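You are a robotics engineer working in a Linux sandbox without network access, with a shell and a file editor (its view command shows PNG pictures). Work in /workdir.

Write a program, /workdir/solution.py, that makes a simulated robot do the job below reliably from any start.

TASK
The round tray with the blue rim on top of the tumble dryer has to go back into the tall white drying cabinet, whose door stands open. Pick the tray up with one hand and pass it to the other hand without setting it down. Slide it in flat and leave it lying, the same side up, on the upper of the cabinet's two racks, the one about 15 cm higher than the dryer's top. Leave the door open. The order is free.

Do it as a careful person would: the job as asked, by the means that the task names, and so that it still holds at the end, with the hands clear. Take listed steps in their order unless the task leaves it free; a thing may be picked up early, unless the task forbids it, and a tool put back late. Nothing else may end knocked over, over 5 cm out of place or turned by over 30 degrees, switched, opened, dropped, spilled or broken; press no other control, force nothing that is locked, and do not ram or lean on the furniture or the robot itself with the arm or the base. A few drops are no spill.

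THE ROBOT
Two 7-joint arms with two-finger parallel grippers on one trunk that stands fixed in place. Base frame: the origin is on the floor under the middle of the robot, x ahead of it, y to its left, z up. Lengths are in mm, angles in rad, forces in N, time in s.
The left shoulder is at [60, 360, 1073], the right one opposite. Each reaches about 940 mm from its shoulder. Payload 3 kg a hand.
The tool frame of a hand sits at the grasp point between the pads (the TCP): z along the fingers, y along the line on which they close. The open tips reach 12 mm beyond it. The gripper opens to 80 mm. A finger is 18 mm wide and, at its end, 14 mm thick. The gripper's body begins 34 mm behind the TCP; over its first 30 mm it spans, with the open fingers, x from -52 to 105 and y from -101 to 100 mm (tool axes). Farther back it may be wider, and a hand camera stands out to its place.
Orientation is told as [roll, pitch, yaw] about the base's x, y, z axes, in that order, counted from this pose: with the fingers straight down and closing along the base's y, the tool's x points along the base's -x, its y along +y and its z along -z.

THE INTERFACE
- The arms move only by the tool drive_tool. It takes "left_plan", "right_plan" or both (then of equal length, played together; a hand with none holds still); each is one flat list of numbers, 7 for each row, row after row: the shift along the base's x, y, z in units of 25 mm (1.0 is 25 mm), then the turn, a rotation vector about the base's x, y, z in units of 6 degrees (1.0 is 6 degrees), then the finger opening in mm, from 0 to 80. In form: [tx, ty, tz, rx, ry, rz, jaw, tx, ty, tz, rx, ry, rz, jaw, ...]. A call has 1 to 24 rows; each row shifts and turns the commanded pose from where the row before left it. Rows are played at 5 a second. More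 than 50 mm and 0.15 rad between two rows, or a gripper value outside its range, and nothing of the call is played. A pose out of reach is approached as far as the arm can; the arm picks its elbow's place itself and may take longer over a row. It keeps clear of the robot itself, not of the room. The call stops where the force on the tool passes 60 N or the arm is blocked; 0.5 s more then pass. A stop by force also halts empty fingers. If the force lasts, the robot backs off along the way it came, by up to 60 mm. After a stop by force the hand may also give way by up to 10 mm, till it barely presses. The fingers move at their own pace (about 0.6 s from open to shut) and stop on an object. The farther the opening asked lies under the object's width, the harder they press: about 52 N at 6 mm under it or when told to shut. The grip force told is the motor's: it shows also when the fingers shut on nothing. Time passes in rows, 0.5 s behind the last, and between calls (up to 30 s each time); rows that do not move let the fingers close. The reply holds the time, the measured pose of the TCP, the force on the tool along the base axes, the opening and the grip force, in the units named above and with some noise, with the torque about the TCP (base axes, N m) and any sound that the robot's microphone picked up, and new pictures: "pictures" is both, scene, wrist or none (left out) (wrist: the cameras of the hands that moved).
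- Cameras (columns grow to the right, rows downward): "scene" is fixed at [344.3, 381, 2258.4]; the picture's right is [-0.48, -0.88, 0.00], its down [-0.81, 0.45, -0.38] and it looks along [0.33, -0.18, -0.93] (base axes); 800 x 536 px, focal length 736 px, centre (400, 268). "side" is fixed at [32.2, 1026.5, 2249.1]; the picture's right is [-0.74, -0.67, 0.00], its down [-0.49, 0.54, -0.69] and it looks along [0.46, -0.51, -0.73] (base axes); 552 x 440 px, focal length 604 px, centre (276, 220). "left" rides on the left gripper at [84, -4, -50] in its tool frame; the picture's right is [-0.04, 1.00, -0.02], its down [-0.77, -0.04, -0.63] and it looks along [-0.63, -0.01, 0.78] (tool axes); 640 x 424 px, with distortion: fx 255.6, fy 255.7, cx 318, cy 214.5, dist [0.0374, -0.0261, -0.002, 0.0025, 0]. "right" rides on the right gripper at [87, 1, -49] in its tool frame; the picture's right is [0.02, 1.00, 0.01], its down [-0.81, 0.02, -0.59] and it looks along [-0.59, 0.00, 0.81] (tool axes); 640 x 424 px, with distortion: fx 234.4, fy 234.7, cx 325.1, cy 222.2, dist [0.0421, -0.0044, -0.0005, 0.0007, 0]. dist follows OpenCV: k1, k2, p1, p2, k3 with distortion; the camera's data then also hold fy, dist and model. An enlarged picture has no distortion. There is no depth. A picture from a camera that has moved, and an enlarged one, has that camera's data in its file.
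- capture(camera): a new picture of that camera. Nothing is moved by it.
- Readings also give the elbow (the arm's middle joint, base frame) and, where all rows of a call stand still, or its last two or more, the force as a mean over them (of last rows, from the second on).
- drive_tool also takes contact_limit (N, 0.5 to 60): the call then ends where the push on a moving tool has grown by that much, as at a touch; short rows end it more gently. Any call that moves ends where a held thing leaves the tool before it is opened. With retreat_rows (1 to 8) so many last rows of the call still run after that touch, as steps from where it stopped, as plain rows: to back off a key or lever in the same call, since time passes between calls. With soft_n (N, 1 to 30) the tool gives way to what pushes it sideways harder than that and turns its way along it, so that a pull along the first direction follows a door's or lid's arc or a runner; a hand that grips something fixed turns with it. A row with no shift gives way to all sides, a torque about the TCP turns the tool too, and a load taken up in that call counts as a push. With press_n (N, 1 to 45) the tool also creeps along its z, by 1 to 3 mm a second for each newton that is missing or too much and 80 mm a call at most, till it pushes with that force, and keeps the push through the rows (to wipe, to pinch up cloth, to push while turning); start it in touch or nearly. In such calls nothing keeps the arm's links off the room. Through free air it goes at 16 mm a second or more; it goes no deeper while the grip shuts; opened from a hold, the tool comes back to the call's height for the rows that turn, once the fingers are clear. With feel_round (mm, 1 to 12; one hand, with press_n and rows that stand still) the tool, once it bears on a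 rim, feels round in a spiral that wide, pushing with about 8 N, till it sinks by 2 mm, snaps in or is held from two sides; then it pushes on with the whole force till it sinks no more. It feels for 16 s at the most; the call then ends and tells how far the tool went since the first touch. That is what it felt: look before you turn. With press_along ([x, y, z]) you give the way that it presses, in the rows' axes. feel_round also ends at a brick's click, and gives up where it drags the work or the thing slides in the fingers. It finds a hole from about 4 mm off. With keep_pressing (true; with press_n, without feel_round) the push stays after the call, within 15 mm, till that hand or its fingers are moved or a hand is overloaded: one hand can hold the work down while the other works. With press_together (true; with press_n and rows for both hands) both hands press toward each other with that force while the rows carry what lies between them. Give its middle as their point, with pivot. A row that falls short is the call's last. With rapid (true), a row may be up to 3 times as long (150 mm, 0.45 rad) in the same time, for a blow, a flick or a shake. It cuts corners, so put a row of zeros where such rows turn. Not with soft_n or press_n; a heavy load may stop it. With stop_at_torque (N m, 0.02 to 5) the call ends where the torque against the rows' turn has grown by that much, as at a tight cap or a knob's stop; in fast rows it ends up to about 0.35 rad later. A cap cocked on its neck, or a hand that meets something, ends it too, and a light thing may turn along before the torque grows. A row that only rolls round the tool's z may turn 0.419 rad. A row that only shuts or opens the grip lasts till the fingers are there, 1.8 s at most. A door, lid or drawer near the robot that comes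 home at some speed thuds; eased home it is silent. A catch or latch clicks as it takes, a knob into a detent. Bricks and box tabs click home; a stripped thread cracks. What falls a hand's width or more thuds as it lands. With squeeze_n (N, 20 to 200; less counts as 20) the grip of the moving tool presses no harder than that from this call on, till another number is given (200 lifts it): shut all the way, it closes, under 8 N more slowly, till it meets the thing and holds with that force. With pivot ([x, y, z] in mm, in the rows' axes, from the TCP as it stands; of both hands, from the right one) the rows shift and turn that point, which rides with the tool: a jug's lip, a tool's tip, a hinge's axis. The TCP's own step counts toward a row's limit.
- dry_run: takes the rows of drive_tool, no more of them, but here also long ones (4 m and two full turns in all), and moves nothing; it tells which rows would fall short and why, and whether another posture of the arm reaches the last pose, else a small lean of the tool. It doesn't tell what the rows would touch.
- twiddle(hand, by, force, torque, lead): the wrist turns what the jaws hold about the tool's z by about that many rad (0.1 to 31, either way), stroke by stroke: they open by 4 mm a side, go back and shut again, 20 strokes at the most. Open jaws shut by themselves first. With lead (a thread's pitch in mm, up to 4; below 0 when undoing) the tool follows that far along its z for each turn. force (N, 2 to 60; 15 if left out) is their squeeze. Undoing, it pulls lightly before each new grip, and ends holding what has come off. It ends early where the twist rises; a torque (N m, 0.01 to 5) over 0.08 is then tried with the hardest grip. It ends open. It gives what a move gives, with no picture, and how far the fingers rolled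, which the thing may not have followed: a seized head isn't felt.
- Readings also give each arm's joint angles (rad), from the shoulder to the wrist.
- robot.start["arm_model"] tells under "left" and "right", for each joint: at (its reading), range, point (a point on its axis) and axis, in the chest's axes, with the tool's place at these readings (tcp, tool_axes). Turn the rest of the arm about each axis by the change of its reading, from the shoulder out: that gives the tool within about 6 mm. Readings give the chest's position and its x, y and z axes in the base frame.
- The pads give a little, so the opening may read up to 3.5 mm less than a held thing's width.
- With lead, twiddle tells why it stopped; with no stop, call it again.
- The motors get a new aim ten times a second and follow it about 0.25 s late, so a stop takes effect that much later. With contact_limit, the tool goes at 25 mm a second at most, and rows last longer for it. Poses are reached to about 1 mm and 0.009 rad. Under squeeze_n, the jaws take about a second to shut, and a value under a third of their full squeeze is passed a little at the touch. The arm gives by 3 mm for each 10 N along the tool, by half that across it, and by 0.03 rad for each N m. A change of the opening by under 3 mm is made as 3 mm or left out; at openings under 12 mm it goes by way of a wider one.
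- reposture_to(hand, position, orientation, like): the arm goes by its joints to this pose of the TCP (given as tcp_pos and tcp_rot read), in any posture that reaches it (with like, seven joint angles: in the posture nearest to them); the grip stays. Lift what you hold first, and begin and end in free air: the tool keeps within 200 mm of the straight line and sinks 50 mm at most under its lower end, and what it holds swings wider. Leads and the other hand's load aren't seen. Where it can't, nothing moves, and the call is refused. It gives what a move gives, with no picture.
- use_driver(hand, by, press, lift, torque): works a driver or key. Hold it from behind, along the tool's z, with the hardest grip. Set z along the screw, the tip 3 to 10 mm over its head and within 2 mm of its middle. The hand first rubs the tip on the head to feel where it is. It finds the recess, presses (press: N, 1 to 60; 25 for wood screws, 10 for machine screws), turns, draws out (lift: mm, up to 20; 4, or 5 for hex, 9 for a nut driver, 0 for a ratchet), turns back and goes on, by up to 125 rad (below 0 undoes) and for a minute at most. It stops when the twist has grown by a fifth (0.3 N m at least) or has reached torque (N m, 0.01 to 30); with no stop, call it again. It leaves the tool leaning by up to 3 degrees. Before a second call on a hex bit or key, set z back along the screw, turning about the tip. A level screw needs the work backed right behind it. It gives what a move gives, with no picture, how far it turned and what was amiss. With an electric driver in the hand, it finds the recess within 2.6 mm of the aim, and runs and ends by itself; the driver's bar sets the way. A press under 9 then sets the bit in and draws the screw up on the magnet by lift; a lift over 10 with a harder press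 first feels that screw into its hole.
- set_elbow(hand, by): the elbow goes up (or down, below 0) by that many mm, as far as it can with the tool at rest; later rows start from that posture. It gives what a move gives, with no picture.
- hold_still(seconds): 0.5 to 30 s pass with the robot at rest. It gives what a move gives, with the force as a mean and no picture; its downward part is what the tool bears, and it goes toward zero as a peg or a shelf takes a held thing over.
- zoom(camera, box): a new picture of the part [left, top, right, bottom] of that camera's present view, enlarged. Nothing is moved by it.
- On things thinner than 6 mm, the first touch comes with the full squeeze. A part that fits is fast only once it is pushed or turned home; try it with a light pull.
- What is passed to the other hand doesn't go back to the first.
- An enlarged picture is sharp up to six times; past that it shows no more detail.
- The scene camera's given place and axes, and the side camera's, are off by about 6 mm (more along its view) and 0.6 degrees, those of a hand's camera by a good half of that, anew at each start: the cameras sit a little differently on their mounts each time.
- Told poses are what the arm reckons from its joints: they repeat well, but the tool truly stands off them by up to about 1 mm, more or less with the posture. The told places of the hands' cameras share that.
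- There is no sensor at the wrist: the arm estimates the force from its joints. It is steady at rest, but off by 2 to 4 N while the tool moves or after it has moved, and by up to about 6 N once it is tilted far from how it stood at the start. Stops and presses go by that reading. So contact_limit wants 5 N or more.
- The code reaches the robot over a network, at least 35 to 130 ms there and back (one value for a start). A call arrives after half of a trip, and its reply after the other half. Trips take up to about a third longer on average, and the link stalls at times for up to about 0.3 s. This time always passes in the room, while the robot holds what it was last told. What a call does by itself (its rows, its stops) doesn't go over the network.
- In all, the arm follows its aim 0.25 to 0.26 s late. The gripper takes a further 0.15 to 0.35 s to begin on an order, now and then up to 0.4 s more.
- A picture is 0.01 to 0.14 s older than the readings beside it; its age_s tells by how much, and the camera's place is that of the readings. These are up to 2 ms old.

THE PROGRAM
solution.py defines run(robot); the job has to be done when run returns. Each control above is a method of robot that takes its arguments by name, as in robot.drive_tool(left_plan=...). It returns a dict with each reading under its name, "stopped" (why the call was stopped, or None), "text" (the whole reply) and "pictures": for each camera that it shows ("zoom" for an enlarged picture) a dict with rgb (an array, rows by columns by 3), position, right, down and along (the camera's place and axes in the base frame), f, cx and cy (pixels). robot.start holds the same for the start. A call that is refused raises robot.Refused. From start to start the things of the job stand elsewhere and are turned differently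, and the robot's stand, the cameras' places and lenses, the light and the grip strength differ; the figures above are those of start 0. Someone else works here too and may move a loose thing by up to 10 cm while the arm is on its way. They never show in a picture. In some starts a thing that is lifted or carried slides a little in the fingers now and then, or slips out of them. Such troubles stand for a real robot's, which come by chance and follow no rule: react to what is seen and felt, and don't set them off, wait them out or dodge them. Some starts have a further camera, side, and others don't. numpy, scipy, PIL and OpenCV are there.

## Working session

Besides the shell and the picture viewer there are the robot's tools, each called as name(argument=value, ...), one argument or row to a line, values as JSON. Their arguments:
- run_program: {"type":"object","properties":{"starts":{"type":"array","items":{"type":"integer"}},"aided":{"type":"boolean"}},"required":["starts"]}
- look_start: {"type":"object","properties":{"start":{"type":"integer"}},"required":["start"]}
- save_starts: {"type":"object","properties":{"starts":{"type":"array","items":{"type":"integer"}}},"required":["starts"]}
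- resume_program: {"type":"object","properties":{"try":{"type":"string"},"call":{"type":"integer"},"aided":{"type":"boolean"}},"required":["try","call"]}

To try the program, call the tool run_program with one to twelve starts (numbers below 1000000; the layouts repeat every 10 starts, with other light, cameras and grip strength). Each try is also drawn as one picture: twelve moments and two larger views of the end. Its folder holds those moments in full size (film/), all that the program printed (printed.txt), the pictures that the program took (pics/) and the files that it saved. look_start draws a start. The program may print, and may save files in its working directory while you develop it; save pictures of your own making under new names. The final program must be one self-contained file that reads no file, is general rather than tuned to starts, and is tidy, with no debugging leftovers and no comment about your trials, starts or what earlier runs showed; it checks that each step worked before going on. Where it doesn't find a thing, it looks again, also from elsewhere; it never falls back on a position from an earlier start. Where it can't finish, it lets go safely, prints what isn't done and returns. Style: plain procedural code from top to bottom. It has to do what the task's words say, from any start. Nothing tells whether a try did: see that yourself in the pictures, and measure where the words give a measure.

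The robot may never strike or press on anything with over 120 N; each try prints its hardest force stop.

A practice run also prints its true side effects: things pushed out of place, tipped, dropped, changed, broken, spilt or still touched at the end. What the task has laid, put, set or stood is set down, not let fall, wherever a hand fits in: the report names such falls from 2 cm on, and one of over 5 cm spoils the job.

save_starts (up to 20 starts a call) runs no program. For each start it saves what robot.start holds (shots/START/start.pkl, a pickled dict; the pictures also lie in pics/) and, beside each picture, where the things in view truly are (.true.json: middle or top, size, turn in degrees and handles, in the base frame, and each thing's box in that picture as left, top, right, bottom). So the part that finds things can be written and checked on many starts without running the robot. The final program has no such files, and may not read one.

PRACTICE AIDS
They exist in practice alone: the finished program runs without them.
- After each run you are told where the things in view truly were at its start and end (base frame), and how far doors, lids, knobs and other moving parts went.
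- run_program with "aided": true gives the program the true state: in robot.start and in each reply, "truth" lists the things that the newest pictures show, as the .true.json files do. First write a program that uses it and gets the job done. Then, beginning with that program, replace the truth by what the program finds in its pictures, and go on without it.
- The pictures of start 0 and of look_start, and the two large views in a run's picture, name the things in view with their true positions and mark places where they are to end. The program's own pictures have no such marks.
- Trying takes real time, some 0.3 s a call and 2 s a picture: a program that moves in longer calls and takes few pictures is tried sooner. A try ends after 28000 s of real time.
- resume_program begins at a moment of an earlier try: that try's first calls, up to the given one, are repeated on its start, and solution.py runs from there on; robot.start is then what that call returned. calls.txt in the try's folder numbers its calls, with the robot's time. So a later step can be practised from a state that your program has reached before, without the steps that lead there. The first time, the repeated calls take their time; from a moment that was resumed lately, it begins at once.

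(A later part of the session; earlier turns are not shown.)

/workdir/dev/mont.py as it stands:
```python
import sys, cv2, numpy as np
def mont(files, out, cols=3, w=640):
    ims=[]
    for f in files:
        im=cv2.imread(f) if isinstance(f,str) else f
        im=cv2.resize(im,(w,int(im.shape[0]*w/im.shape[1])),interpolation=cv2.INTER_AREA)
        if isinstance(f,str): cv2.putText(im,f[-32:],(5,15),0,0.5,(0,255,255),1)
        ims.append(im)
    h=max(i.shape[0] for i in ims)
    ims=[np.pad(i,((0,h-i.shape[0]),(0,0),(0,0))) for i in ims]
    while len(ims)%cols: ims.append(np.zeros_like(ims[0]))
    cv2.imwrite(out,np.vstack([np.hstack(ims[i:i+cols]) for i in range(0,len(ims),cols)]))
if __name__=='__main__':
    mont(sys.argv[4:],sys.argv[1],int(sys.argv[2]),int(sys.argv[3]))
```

View /workdir/dev/m1.png

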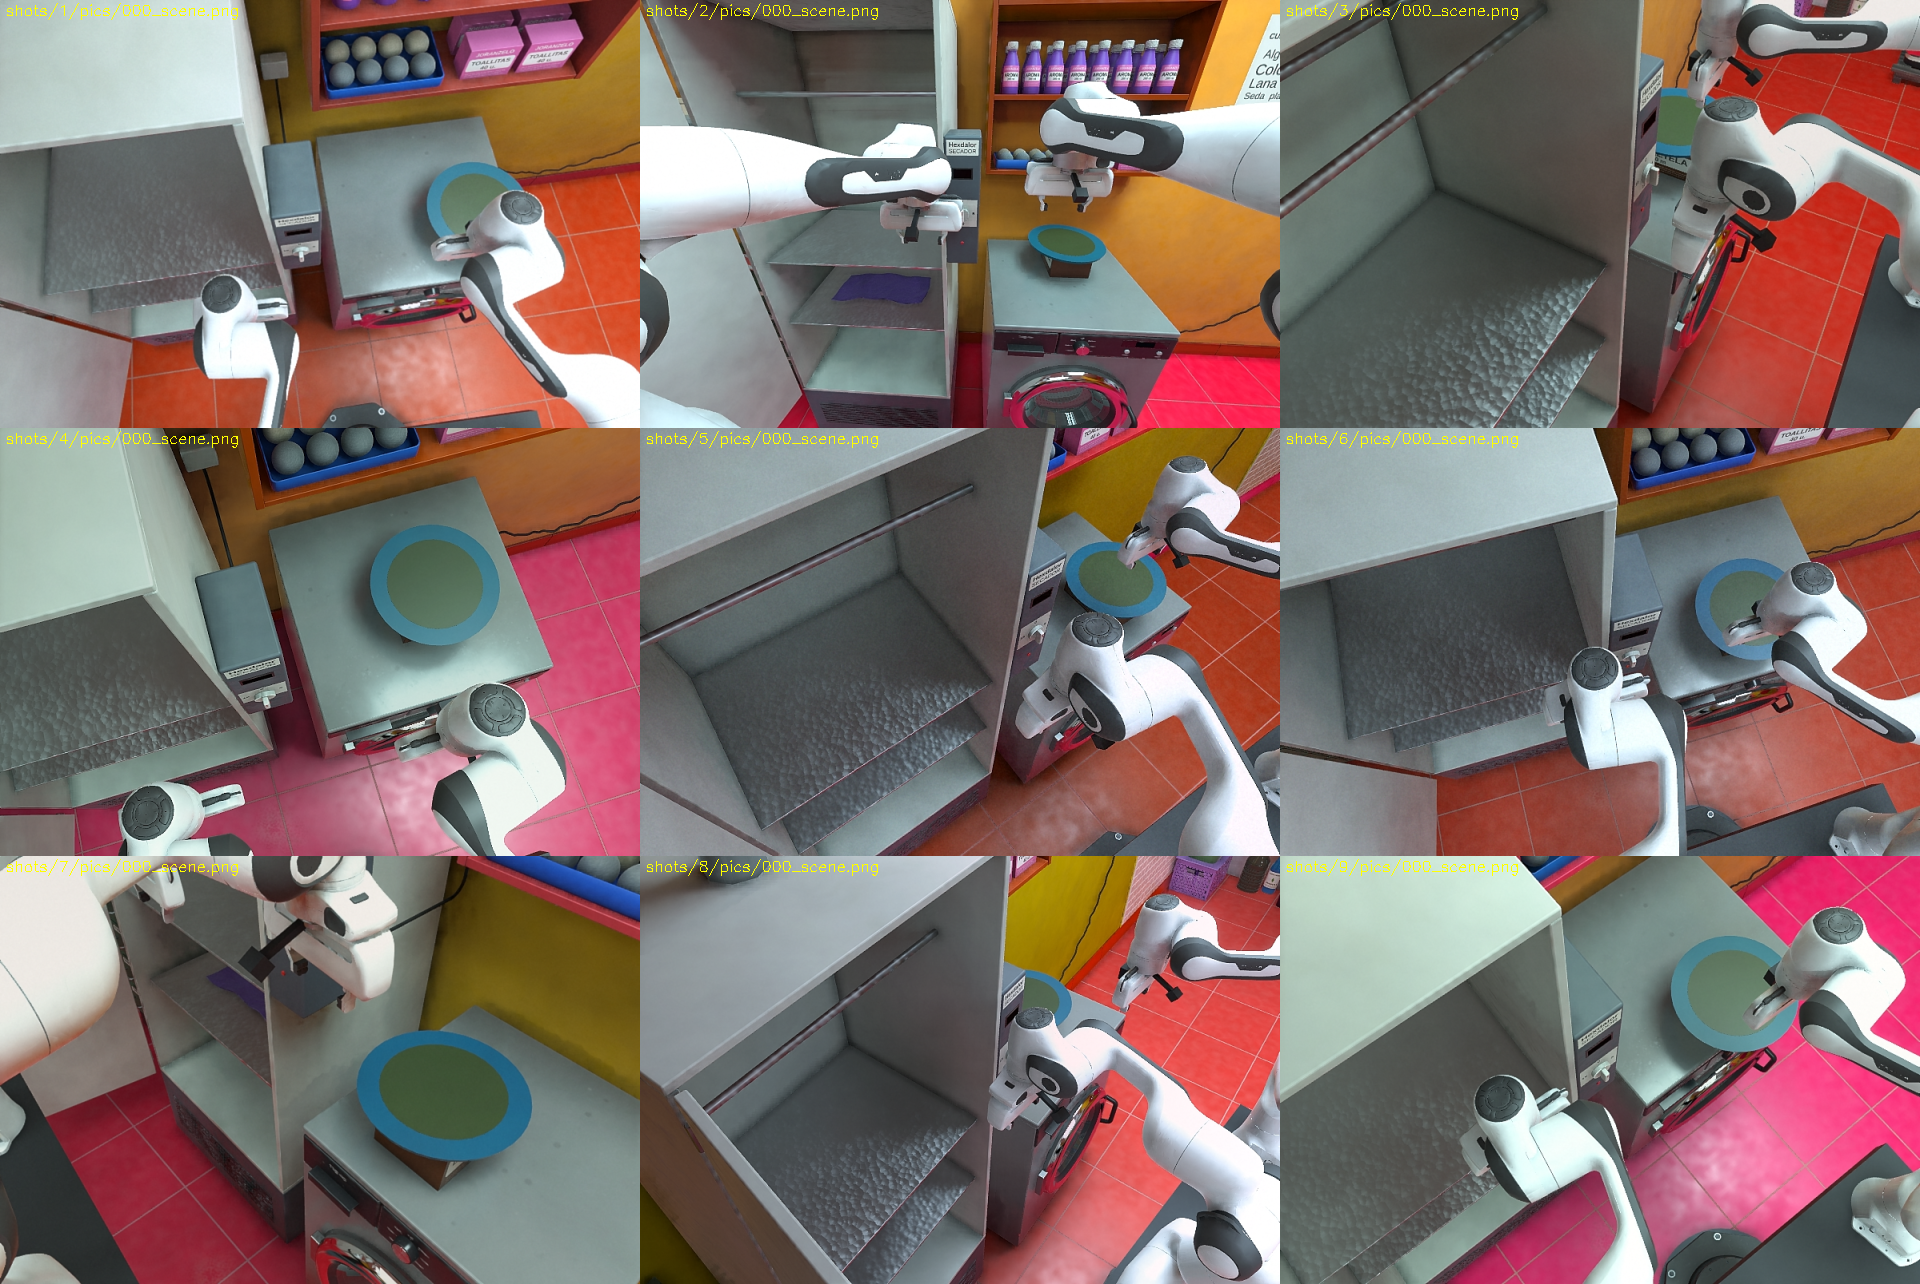

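```bash
cd /workdir && python3 dev/mont.py dev/m1.png 3 560 shots/{1,2,3,4,7,8,9,13,17}/pics/000_left.png; python3 dev/mont.py dev/m2.png 2 800 shots/{2,10,12,18}/pics/000_scene.png; python3 -c "
import json,glob
seen={}
for s in range(20):
  for f in glob.glob(f'shots/{s}/pics/*.true.json'):
    for t in json.load(open(f))['things']:
        t.pop('box',None)
        seen.setdefault(t['name'],(s,t))
for k,v in seen.items(): print(v)
"
```

```text
(0, {'name': 'round tray', 'centre': [895.0, -233.0, 972.0], 'size': [310.0, 310.0, 12.0], 'yaw': -33.0, 'tilt': 0, 'foot_top_z': [966.0, 978.0]})
(0, {'name': 'drying cabinet upper rack', 'top': [879.0, 607.0, 996.0], 'size': [600.0, 440.0], 'yaw': -86.0})
(0, {'name': 'cabinet timer', 'centre': [624.0, 200.0, 1226.0], 'handles': [[616.0, 199.0, 1226.0]], 'moves': 'turns', 'axis': [1.0, 0.07, 0.0], 'pivot': [636.0, 200.0, 1226.0], 'now': 0.0, 'shut_open': [0.0, 270.0]})
(1, {'name': 'fusing tape box', 'centre': [758.0, -372.0, 911.0], 'size': [220.0, 160.0, 120.0], 'yaw': -179.0, 'tilt': 0, 'foot_top_z': [851.0, 971.0]})
(5, {'name': 'felt dryer ball', 'centre': [1053.0, -165.0, 1306.0], 'size': [64.0, 64.0, 60.0], 'yaw': -177.0, 'tilt': 0, 'foot_top_z': [1276.0, 1336.0]})
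(5, {'name': 'dryer sheets box', 'centre': [1053.0, -323.0, 1327.0], 'size': [130.0, 60.0, 110.0], 'yaw': -86.0, 'tilt': 0, 'foot_top_z': [1272.0, 1382.0]})
(5, {'name': 'tumble dryer program dial', 'centre': [569.0, -214.0, 781.0], 'handles': [[567.0, -214.0, 781.0]], 'moves': 'turns', 'axis': [1.0, 0.04, 0.0], 'pivot': [579.0, -214.0, 781.0], 'now': -0.0, 'shut_open': [0.0, 315.0]})
(5, {'name': 'dryer ball tray', 'centre': [1083.0, -58.0, 1292.0], 'size': [300.0, 170.0, 40.0], 'yaw': -87.0, 'tilt': 0, 'foot_top_z': [1272.0, 1312.0]})
(6, {'name': 'tumble dryer water tank', 'centre': [636.0, -51.0, 764.0], 'handles': [[540.0, -47.0, 746.0]], 'moves': 'slides', 'axis': [-1.0, 0.02, 0.0], 'now': 0.0, 'shut_open': [0.0, 200.0]})
```

View /workdir/dev/m1.png

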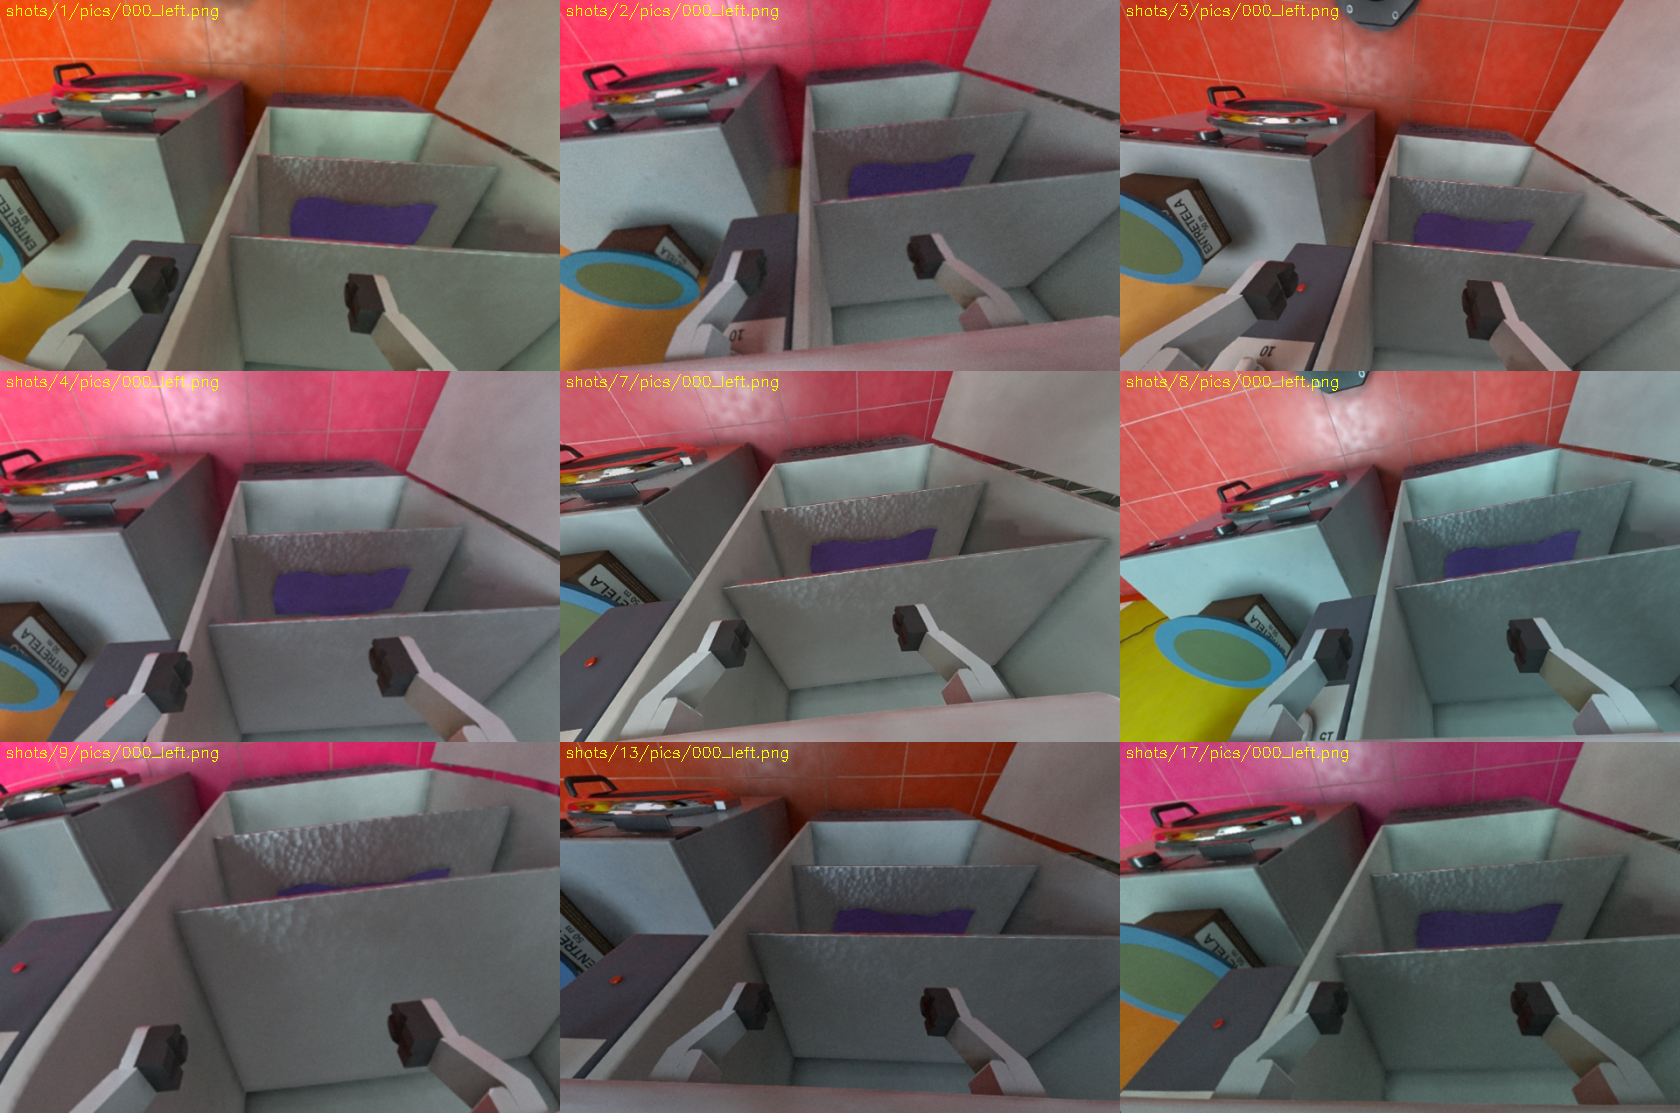

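View /workdir/dev/m2.png

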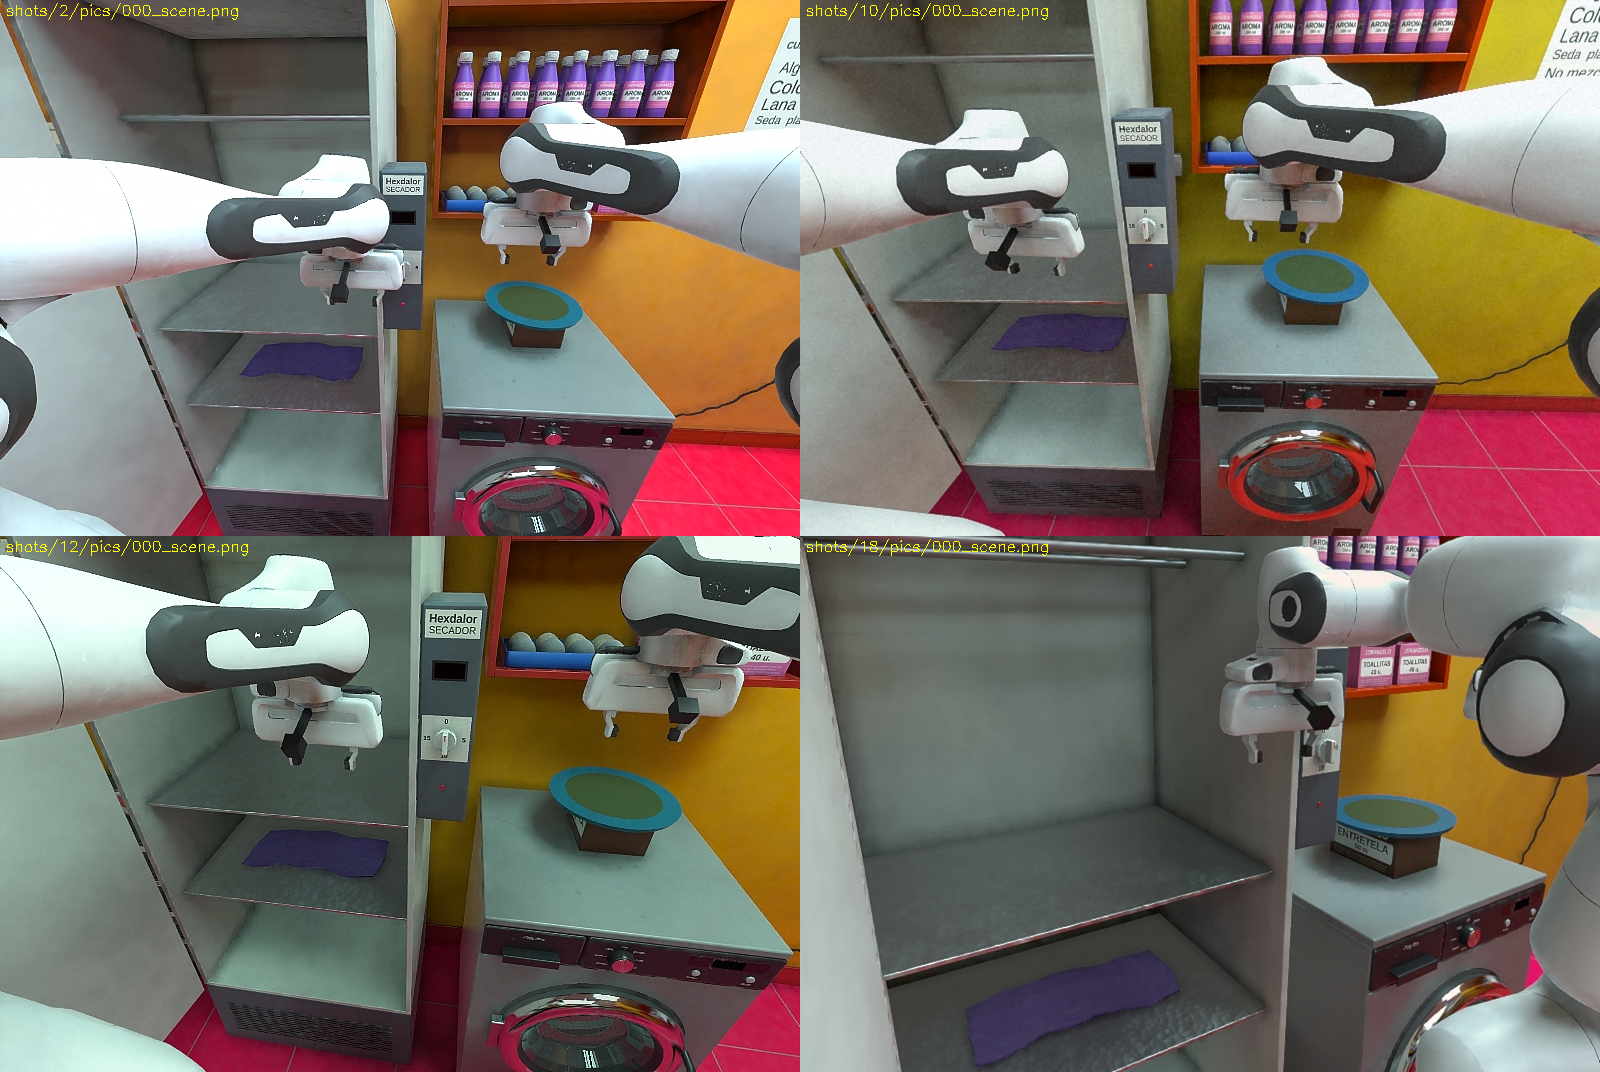

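```bash
cd /workdir && cat > dev/kin.py <<'E'
import pickle, numpy as np
from scipy.spatial.transform import Rotation as Rot
from scipy.optimize import least_squares
S=pickle.load(open('/workdir/shots/0/start.pkl','rb'))
M=S['arm_model']; CH=np.array(S['chest position'])
def fk(h,q):
    m=M[h]; R=np.eye(3); t=np.zeros(3); pts=[]; axs=[]
    for a,p,ax,qq in zip(m['at'],m['point'],m['axis'],q):
        p=np.array(p); ax=np.array(ax); ax=ax/np.linalg.norm(ax)
        pts.append(R@p+t+CH); axs.append(R@ax)
        r=Rot.from_rotvec(ax*(qq-a)).as_matrix()
        t=t+R@(p-r@p); R=R@r
    return R@np.array(m['tcp'])+t+CH, R@np.array(m['tool_axes']).T, np.array(pts), np.array(axs)
def level(yaw,side,pitch=0):
    y=np.radians(yaw); p=np.radians(pitch)
    z=np.array([np.cos(y)*np.cos(p),np.sin(y)*np.cos(p),-np.sin(p)])
    x=side*np.array([-np.sin(y),np.cos(y),0])
    return np.column_stack([x,np.cross(z,x),z])
def pitched(yaw,pitch,camtop):
    y=np.radians(yaw); p=np.radians(pitch)
    z=np.array([np.cos(y)*np.cos(p),np.sin(y)*np.cos(p),-np.sin(p)])
    yy=np.array([-np.sin(y),np.cos(y),0])*(-1 if camtop else 1)
    return np.column_stack([np.cross(yy,z),yy,z])
def ik(h,p,R,q0,w=np.array([.3,.3,3,.3,.3,.3,.3])):
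    rg=np.array(M[h]['range']); q0=np.clip(q0,rg[:,0]+.01,rg[:,1]-.01); ref=q0.copy(); ref[2]=0
    def f(q):
        a,b,_,_=fk(h,q)
        return np.r_[a-p,300*Rot.from_matrix(b@R.T).as_rotvec(),w*(q-ref)]
    r=least_squares(f,q0,bounds=(rg[:,0],rg[:,1]))
    return r.x,np.linalg.norm(r.fun[:6])
def show(h,p,R,n=12,tag=''):
    rng=np.random.default_rng(0); out=[]
    for i in range(n):
        q0=np.array([0,0,0,2,rng.uniform(-2.5,2.5),rng.uniform(0,2),rng.uniform(-3.5,2)])
        q,e=ik(h,np.array(p,float),R,q0)
        if e<2 and not any(np.abs(q-o).max()<.3 for o in out): out.append(q)
    for q in out: print(tag,h,np.round(p),np.round(q,2),'elb',np.round(fk(h,q)[2][3]),'wr',np.round(fk(h,q)[2][4]))
    if not out: print(tag,h,np.round(p),'none')
if __name__=='__main__':
    np.set_printoptions(suppress=True,linewidth=200)
    for side in (1,-1):
        print('side',side)
        for c,yaw in [((683,-340,973),75),((905,-363,977),60),((858,-185,985),65),((390,0,1050),90)]:
            R=level(yaw,side); show('right',np.array(c)-130*R[:,2],R,tag=yaw)
        for c,yaw in [((390,0,1050),-90),((400,300,1050),-60),((700,390,1000),-20),((685,623,1000),-15),((795,440,1000),-22)]:
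            R=level(yaw,side); show('left',np.array(c)-130*R[:,2],R,tag=yaw)
    for p in [(520,390,1010),(690,390,1010),(780,440,1010),(500,620,1010),(680,640,1010)]:
        show('left',p,pitched(0,60,True),tag='push')
E
python3 dev/kin.py
```

```text
side 1
75 right [ 649. -466.  973.] [-0.54  0.63  0.    1.81  1.35  1.75 -0.89] elb [ 276. -490. 1281.] wr [ 542. -651. 1041.]
60 right [ 840. -476.  977.] [-0.4   0.97  0.01  1.22  1.64  1.47 -0.62] elb [ 342. -480. 1185.] wr [ 675. -619. 1028.]
65 right [ 803. -303.  985.] [-0.17  0.74  0.    1.6   1.75  1.38 -0.78] elb [ 329. -407. 1252.] wr [ 659. -464. 1047.]
90 right [ 390. -130. 1050.] [ 1.87 -1.48 -1.73  2.39 -2.86 -0.49 -3.51] elb [ 230. -638. 1088.] wr [ 472. -337. 1018.]
90 right [ 390. -130. 1050.] [ 1.86  1.73 -1.37  2.92 -2.71  2.62  0.22] elb [  48.  -40. 1007.] wr [ 304. -337. 1030.]
90 right [ 390. -130. 1050.] [ 0.08 -0.24 -0.    2.81  1.64  1.53 -0.99] elb [  63. -360. 1400.] wr [ 342. -337. 1124.]
-90 left [ 390.  130. 1050.] [ 1.49 -1.37 -1.46  2.91  0.63  0.36 -3.65] elb [ 117.  673. 1145.] wr [ 313.  337. 1093.]
-90 left [ 390.  130. 1050.] [ 1.87 -1.48 -1.73  2.39 -2.86 -0.49 -0.37] elb [ 230.  638. 1088.] wr [ 472.  337. 1018.]
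-60 left [ 335.  413. 1050.] [ 0.17 -1.1  -1.34  3.01  0.55  1.08 -3.65] elb [-195.  485. 1235.] wr [ 165.  553. 1093.]
-60 left [ 335.  413. 1050.] [-1.28 -0.37  0.27  2.9   1.19  1.92  2.08] elb [  69.  314. 1396.] wr [ 195.  571. 1127.]
-20 left [ 578.  434. 1000.] [ 1.3  -1.73 -1.78  2.75 -0.15 -0.57 -3.26] elb [  56.  680. 1006.] wr [ 353.  423. 1011.]
-20 left [ 578.  434. 1000.] [-0.36  0.02 -0.    2.65  2.37  1.22  1.89] elb [ 142.  391. 1388.] wr [ 374.  479. 1083.]
-15 left [ 559.  657. 1000.] [ 0.56  1.12 -1.4   2.46  2.73  2.03 -3.65] elb [ 350.  275. 1197.] wr [ 340.  636. 1043.]
-15 left [ 559.  657. 1000.] [ 1.16 -1.65 -1.76  1.9  -2.86 -0.36 -0.44] elb [   9.  680. 1032.] wr [380. 787. 962.]
-15 left [ 559.  657. 1000.] [-0.82  0.23 -0.    2.36  2.    1.32  2.07] elb [ 164.  471. 1362.] wr [ 349.  670. 1077.]
-22 left [ 674.  489. 1000.] [ 0.94  1.06 -1.35  2.38  2.84  1.7  -3.65] elb [ 293.  178. 1211.] wr [ 454.  495. 1043.]
-22 left [ 674.  489. 1000.] [-1.5   1.33  1.11  2.2  -1.11 -0.58 -2.03] elb [ 155.  670. 1114.] wr [468. 530. 921.]
-22 left [ 674.  489. 1000.] [-0.4   0.27  0.    2.29  2.27  1.17  2.  ] elb [ 211.  424. 1355.] wr [ 469.  532. 1080.]
side -1
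75 right [ 649. -466.  973.] [-1.5   1.19  1.2   1.89  0.52  1.11 -3.65] elb [ 157. -659. 1162.] wr [ 521. -646. 1016.]
60 right [ 840. -476.  977.] [-0.94  1.21  0.94  1.26  0.86  1.04 -3.65] elb [ 298. -574. 1139.] wr [ 670. -616. 1020.]
60 right [ 840. -476.  977.] [ 0.09  1.15 -0.82  1.26  2.28  1.83 -3.65] elb [ 375. -393. 1152.] wr [ 670. -616. 1020.]
65 right [ 803. -303.  985.] [-1.04  1.35  1.29  1.66  0.63  0.63 -3.65] elb [ 288. -589. 1122.] wr [ 646. -458. 1028.]
65 right [ 803. -303.  985.] [ 0.62  1.14 -1.09  1.66  2.51  1.92 -3.65] elb [ 349. -244. 1171.] wr [ 646. -458. 1028.]
90 right [ 390. -130. 1050.] [ 1.49 -1.37 -1.46  2.91  0.63  0.36 -3.65] elb [ 117. -673. 1146.] wr [ 313. -337. 1093.]
90 right [ 390. -130. 1050.] [ 1.87 -1.48 -1.73  2.39 -2.86 -0.49 -0.37] elb [ 230. -638. 1088.] wr [ 472. -337. 1018.]
-90 left [ 390.  130. 1050.] [ 1.87 -1.48 -1.73  2.39 -2.86 -0.49 -3.51] elb [ 230.  638. 1088.] wr [ 472.  337. 1018.]
-90 left [ 390.  130. 1050.] [ 1.86  1.73 -1.37  2.93 -2.71  2.62  0.22] elb [  48.   40. 1007.] wr [ 304.  337. 1030.]
-90 left [ 390.  130. 1050.] [ 0.08 -0.25 -0.    2.81  1.64  1.53 -0.99] elb [  63.  360. 1400.] wr [ 342.  337. 1124.]
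-60 left [ 335.  413. 1050.] [ 0.74  1.73 -1.17  2.8  -1.39  3.12  1.32] elb [338. 210. 992.] wr [213. 581. 965.]
-60 left [ 335.  413. 1050.] [-0.99 -0.36 -0.01  2.91  1.16  1.83 -1.03] elb [  39.  331. 1398.] wr [ 192.  569. 1126.]
-20 left [ 578.  434. 1000.] [ 1.3  -1.73 -1.78  2.75 -0.15 -0.57 -0.12] elb [  56.  680. 1007.] wr [ 353.  423. 1011.]
-20 left [ 578.  434. 1000.] [-0.36  0.02 -0.    2.65  2.37  1.22 -1.25] elb [ 141.  391. 1388.] wr [ 374.  479. 1084.]
-20 left [ 578.  434. 1000.] [ 1.42  1.73 -1.31  2.74 -2.84  1.68  0.05] elb [ 186.   67. 1003.] wr [353. 423. 996.]
-15 left [ 559.  657. 1000.] [-1.98  1.64  1.36  1.9  -2.8  -0.36 -3.65] elb [   9.  680. 1035.] wr [379. 785. 957.]
-15 left [ 559.  657. 1000.] [ 1.19 -1.48 -1.95  1.99 -2.2  -0.44  2.08] elb [  13.  683. 1070.] wr [371. 751. 923.]
-15 left [ 559.  657. 1000.] [-0.81  0.23 -0.01  2.36  2.    1.32 -1.07] elb [ 164.  471. 1362.] wr [ 349.  670. 1077.]
-15 left [ 559.  657. 1000.] [ 0.98 -1.53 -1.58  2.39  0.97  0.05 -0.95] elb [ -46.  669. 1086.] wr [ 346.  661. 1072.]
-22 left [ 674.  489. 1000.] [-1.5   1.33  1.11  2.2  -1.11 -0.58  1.12] elb [ 155.  670. 1114.] wr [468. 530. 921.]
-22 left [ 674.  489. 1000.] [-0.39  0.27 -0.    2.29  2.27  1.17 -1.14] elb [ 211.  423. 1356.] wr [ 469.  532. 1080.]
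push left [ 520  390 1010] [-0.05 -0.31  0.01  2.79  0.17  0.14 -3.35] elb [  42.  359. 1399.] wr [ 342.  372. 1146.]
push left [ 520  390 1010] [-1.09 -0.05  0.93  2.23 -2.86 -0.43 -0.37] elb [ 134.  359. 1391.] wr [ 487.  423. 1230.]
push left [ 520  390 1010] [ 1.3  -0.13 -1.29  2.23  2.86 -0.43  0.21] elb [ 132.  398. 1389.] wr [ 491.  372. 1232.]
push left [ 690  390 1010] [-0.04  0.16 -0.    2.24  0.1   0.22 -3.27] elb [ 190.  365. 1372.] wr [ 511.  379. 1146.]
push left [ 780  440 1010] [-0.1   0.4  -0.01  1.87  0.16  0.35 -3.39] elb [ 258.  381. 1332.] wr [ 603.  419. 1147.]
push left [ 500  620 1010] [ 0.59 -0.39 -1.21  2.59 -0.18  0.27 -3.65] elb [  25.  476. 1376.] wr [ 330.  577. 1151.]
push left [ 500  620 1010] [ 1.75 -0.26 -2.39  1.98 -2.86 -0.58 -0.9 ] elb [ 140.  487. 1363.] wr [ 443.  689. 1217.]
push left [ 500  620 1010] [-0.53 -0.15  0.    2.54  0.75  0.38  1.97] elb [  89.  377. 1398.] wr [ 367.  539. 1172.]
push left [ 500  620 1010] [-1.38  0.26  0.73  1.98 -2.85 -0.58 -0.91] elb [ 141.  486. 1363.] wr [ 443.  689. 1216.]
push left [ 680  640 1010] [-1.13  0.38  0.71  2.02  0.    0.36 -3.65] elb [ 184.  494. 1344.] wr [ 510.  597. 1151.]
push left [ 680  640 1010] [ 0.14  0.36 -0.61  1.96  0.85  0.53  2.08] elb [ 239.  382. 1345.] wr [ 539.  563. 1168.]
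```

```bash
cd /workdir && cat > dev/motion.py <<'E'
import cv2
import numpy as np
from scipy.optimize import least_squares
from scipy.spatial.transform import Rotation

UP = np.array([0.0, 0.0, 1.0])
FINGERS_DOWN = np.diag([-1.0, 1.0, -1.0])
latest = {}
jaws = {"left": 80.0, "right": 80.0}


def heading(deg):
    return np.array([np.cos(np.radians(deg)), np.sin(np.radians(deg)), 0.0])


def upright(yaw=0.0, lean=0.0):
    return Rotation.from_euler("yz", [-lean, yaw], degrees=True).as_matrix() @ FINGERS_DOWN


def level(hand, yaw):
    z = heading(yaw)
    x = heading(yaw + (90 if hand == "right" else -90))
    return np.column_stack([x, np.cross(z, x), z])


def pose(hand):
    turn = Rotation.from_euler("xyz", latest[hand + "_tcp_rot"]).as_matrix()
    return np.array(latest[hand + "_tcp_pos"], float), turn @ FINGERS_DOWN


def move(robot, step=40.0, turn=0.12, **kw):
    goals = {h: kw.pop(h) for h in ("left", "right") if h in kw}
    legs = {}
    for hand, (p, R) in goals.items():
        p0, R0 = pose(hand)
        legs[hand] = (np.asarray(p) - p0, Rotation.from_matrix(R @ R0.T).as_rotvec())
    need = max(max(np.linalg.norm(d) / step, np.linalg.norm(w) / turn) for d, w in legs.values())
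    share = np.array([0.3, 0.7] + [1.0] * max(0, int(np.ceil(need - 2))) + [0.7, 0.3])
    share /= share.sum()
    for i in range(0, len(share), 24):
        plans = {h + "_plan": [float(v) for s in share[i:i + 24] for v in (*(d * s / 25), *(np.degrees(w) * s / 6), jaws[h])] for h, (d, w) in legs.items()}
        latest.update(robot.drive_tool(**plans, **kw))
        if latest["stopped"]:
            print("stopped", latest["stopped"])
            break


def grip(robot, hand, w, rows=5, **kw):
    jaws[hand] = w
    latest.update(robot.drive_tool(**{hand + "_plan": [0, 0, 0, 0, 0, 0, w] * rows}, **kw))


def log(tag, *hands):
    for h in hands:
        print(tag, latest["clock"], h, *[latest[h + k] for k in ("_tcp_pos", "_tcp_rot", "_wrist_force", "_moment", "_grip_width", "_gripper_force")], np.round(latest[h + "_joint angles"], 2).tolist())


def truth(name):
    for t in latest.get("truth", []) if isinstance(latest.get("truth"), list) else latest["truth"]["things"]:
        if t["name"] == name:
            return t


def snap(robot, cam):
    r = robot.capture(camera=cam)
    latest.update(r)
    t = truth("round tray")
    print("  snap", cam, t and (t["centre"], t["tilt"], t["yaw"]))
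    return r["pictures"][cam]
E
cat > dev/a1.py <<'E'

def run(robot):
    latest.update(robot.start)
    print(latest["truth"])
    rack = truth("drying cabinet upper rack"); tray = truth("round tray")
    rc = np.array(rack["top"]); ryaw = rack["yaw"] + 90
    pl, pr = pose("left")[0], pose("right")[0]
    move(robot, left=([400, pl[1], 1280], upright()), right=([430, pr[1], 1280], upright()))
    move(robot, left=([400, 400, 1320], upright(10, 10)), right=([480, -250, 1300], upright(-5, 0)))
    log("v1", "left", "right"); snap(robot, "left"); snap(robot, "right")
    move(robot, left=([400, 620, 1220], upright(-10, 15)), right=([560, -450, 1180], upright(25, 0)))
    log("v2", "left", "right"); snap(robot, "left"); snap(robot, "right")
    c = np.array(truth("round tray")["centre"])
    R = level("right", 70); u = R[:, 2]
    move(robot, left=([400, 500, 1080], upright(0, 25)), right=(c - 230 * u + 110 * UP, R))
    log("v3", "left", "right"); snap(robot, "left"); snap(robot, "right")
    move(robot, left=([400, 300, 1250], upright(0, 0)))
    move(robot, left=([420, -50, 1250], upright(-35, 5)), right=(c - 200 * u, R))
    log("v4", "left", "right"); snap(robot, "right"); snap(robot, "left")
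    c = np.array(truth("round tray")["centre"])
    move(robot, right=(c - 130 * u + UP, R), step=15)
    log("at", "right"); snap(robot, "right"); snap(robot, "left")
    grip(robot, "right", 0, 7)
    log("shut", "right")
    move(robot, right=(c - 130 * u + 50 * UP, R), step=10)
    log("lift", "right"); snap(robot, "right"); snap(robot, "left")
    print(latest["text"])
    H = np.array([390, -20, 1040.0])
    L = level("left", -90); v = L[:, 2]
    move(robot, left=(H - 240 * v + 110 * UP, L))
    R = level("right", 85); u = R[:, 2]
    move(robot, right=(np.array([420, min(c[1], -230), 1040]) - 130 * u, R), step=25)
    R = level("right", 90); u = R[:, 2]
    move(robot, right=(H - 130 * u, R), step=25)
    log("H", "right", "left"); snap(robot, "left")
    c = np.array(truth("round tray")["centre"])
    g = 2 * c - pose("right")[0]
    move(robot, left=(g - 80 * v, L))
    snap(robot, "left")
    move(robot, left=(g, L), step=15)
    log("at", "right", "left"); snap(robot, "left"); snap(robot, "scene")
    grip(robot, "left", 0, 7)
    log("both", "right", "left")
    grip(robot, "right", 80, 6)
    log("passed", "right", "left"); snap(robot, "left")
    move(robot, right=(H - 240 * u, R))
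    move(robot, right=(H - 240 * u + 110 * UP, R))
    snap(robot, "right")
    a = heading(ryaw); b = heading(ryaw + 90)
    def carry(c, yaw, **kw):
        L = level("left", yaw)
        move(robot, left=(np.array(c) - 130 * L[:, 2], L), **kw)
        log("carry", "left")
    z = rc[2] + 40
    carry([390, 200, z], -68, step=25, turn=0.08)
    e = rc - a * (rc[0] - 410) / a[0]
    carry([410, e[1], z], -50 + (e[1] - 360) * 0.1, step=25, turn=0.08)
    move(robot, right=([380, 50, 1280], upright(60, 5)))
    snap(robot, "right")
    e = rc - a * 140
    carry([e[0], e[1], z], ryaw - 22, step=25, turn=0.08)
    snap(robot, "left"); snap(robot, "scene")
    carry([e[0], e[1], rc[2] - 5], ryaw - 22, step=2, contact_limit=6)
    snap(robot, "left")
    latest.update(robot.hold_still(seconds=1)); log("still", "left")
    grip(robot, "left", 60, 6)
    log("open", "left")
    p, L = pose("left")
    move(robot, left=(p - 80 * L[:, 2], L), step=20)
    snap(robot, "left")
    move(robot, left=(rc - 370 * a + 200 * UP, upright(ryaw, 15)))
    log("look", "left"); snap(robot, "left")
    c = np.array(truth("round tray")["centre"])
    move(robot, left=(c - 200 * a + 12 * UP, upright(ryaw, 15)))
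    log("pre", "left"); snap(robot, "left")
    move(robot, left=(rc - 160 * a + 18 * UP, upright(ryaw, 15)), step=10, contact_limit=20)
    log("pushed", "left"); snap(robot, "left"); snap(robot, "scene")
    move(robot, left=(rc - 370 * a + 200 * UP, upright(ryaw, 15)))
    snap(robot, "left")
E
cat dev/motion.py dev/a1.py > solution.py
```

```text
(no output)
```

run_program(
  starts=[0],
  aided=true,
)

```text
start 0: the program ran to its end; ended at 91 s after 58 calls; force stops 0; side effects: none; picture: runs/002_start0/film.png
truly, at the start (base frame, mm): round tray middle [895.0, -233.0, 972.0], turned -33.0 degrees; drying cabinet upper rack top [879.0, 607.0, 996.0], turned -86.0 degrees; cabinet timer middle [624.0, 200.0, 1226.0], turned to 0.0 degrees (shut 0.0, open 270.0)
truly, at the end (base frame, mm): round tray middle [881.0, 607.0, 1002.0], turned 58.0 degrees; drying cabinet upper rack top [879.0, 607.0, 996.0], turned -86.0 degrees; cabinet timer middle [624.0, 200.0, 1226.0], turned to 0.0 degrees (shut 0.0, open 270.0)
truly, parts that move: cabinet timer turns from 0 (shut) to 270 (open) degrees: 0 at the start, 0 to 0 on the way, 0 at the end; drying cabinet door turns from 0 (shut) to 100 (open) degrees: 100 at the start, 100 to 100 on the way, 100 at the end; tumble dryer start button slides from 0 (shut) to 2 (open) mm: -0 at the start, -0 to -0 on the way, -0 at the end; tumble dryer power button slides from 0 (shut) to 2 (open) mm: -0 at the start, -0 to -0 on the way, -0 at the end; tumble dryer program dial turns from 0 (shut) to 315 (open) degrees: -0 at the start, -0 to -0 on the way, -0 at the end; tumble dryer water tank slides from 0 (shut) to 200 (open) mm: 0 at the start, 0 to 0 on the way, 0 at the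 end
0.5, 0.61, 0.14] 12.0 51.9 [0.53, -0.21, -0.38, 2.79, 1.67, 1.42, -1.04]
passed 44.5 right [389.5, -150.0, 1040.6] [1.571, 0.0, -0.005] [0.7, 1.3, -1.1] [-0.2, -0.38, 0.14] 79.8 0.0 [0.04, -0.22, -0.02, 2.81, 1.58, 1.56, -1.02]
passed 44.5 left [390.4, 108.4, 1039.0] [-1.567, 0.003, -0.002] [0.9, 1.3, -3.1] [-0.24, 0.61, 0.06] 12.0 52.0 [0.53, -0.22, -0.37, 2.79, 1.67, 1.41, -1.03]
  snap left ([390.0, -21.0, 1038.0], 0, -14.0)
  snap right ([390.0, -21.0, 1038.0], 0, -14.0)
carry 51.1 left [340.6, 321.2, 1036.2] [-1.569, -0.003, 0.384] [1.3, 0.3, -2.7] [-0.13, 0.42, 0.08] 12.0 52.2 [-0.67, -0.45, -0.03, 3.03, 1.3, 1.72, -1.03]
carry 54.7 left [296.8, 635.8, 1035.6] [-1.576, 0.002, 1.072] [1.1, 0.5, -2.5] [-0.14, 0.52, -0.05] 12.0 51.9 [-1.0, -0.06, -0.47, 2.64, 1.22, 1.76, -1.04]
  snap right ([411.0, 574.0, 1036.0], 0, 48.0)
carry 62.5 left [615.9, 636.1, 1036.0] [-1.569, 0.004, 1.253] [-0.1, 1.0, -2.8] [-0.24, 0.42, -0.02] 12.0 51.9 [-0.65, 0.23, -0.06, 2.25, 2.02, 1.25, -0.98]
  snap left ([739.0, 596.0, 1035.0], 0, 58.0)
  snap scene ([739.0, 596.0, 1035.0], 0, 58.0)
stopped stopped in row 22 (left hand): the force on the tool changed by as much as was asked; the commanded pose now lies on the row's line, as far along as the tool got
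carry 67.6 left [615.7, 638.2, 1001.5] [-1.576, 0.0, 1.253] [0.7, 2.2, -2.1] [-0.28, 0.39, -0.06] 12.0 52.3 [-0.66, 0.31, -0.06, 2.24, 2.04, 1.3, -1.04]
  snap left ([739.0, 598.0, 1002.0], 0, 58.0)
still 69.4 left [615.7, 638.2, 1001.5] [-1.574, 0.0, 1.253] [0.9, 1.6, -1.0] [-0.2, 0.38, 0.01] 12.0 52.7 [-0.66, 0.31, -0.06, 2.24, 2.04, 1.3, -1.04]
open 72.2 left [615.6, 638.4, 1001.2] [-1.581, 0.002, 1.26] [1.1, 1.9, -2.4] [-0.03, 0.16, -0.19] 60.5 0.0 [-0.66, 0.31, -0.06, 2.24, 2.05, 1.3, -1.04]
  snap left ([739.0, 598.0, 1002.0], 0, 58.0)
look 78.2 left [509.3, 580.6, 1195.5] [0.007, -0.258, 0.064] [0.5, 1.4, -0.9] [-0.27, -0.04, -0.13] 60.5 0.1 [-0.66, -0.34, 0.16, 2.17, 0.18, 1.07, -0.51]
  snap left ([739.0, 598.0, 1002.0], 0, 58.0)
pre 80.3 left [539.6, 584.4, 1014.4] [0.002, -0.264, 0.066] [1.1, 2.2, 0.3] [-0.39, 0.04, -0.13] 60.5 0.0 [-0.62, -0.08, 0.17, 2.4, 0.2, 0.59, -0.54]
  snap left ([739.0, 598.0, 1002.0], 0, 58.0)
pushed 88.4 left [720.0, 595.3, 1014.2] [-0.004, -0.258, 0.073] [-1.0, 0.9, -0.4] [-0.33, -0.09, 0.06] 60.5 0.0 [-0.56, 0.4, 0.23, 1.75, -0.02, 0.75, -0.27]
  snap left ([881.0, 607.0, 1002.0], 0, 58.0)
  snap scene ([881.0, 607.0, 1002.0], 0, 58.0)
  snap left ([881.0, 607.0, 1002.0], 0, 58.0)
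```

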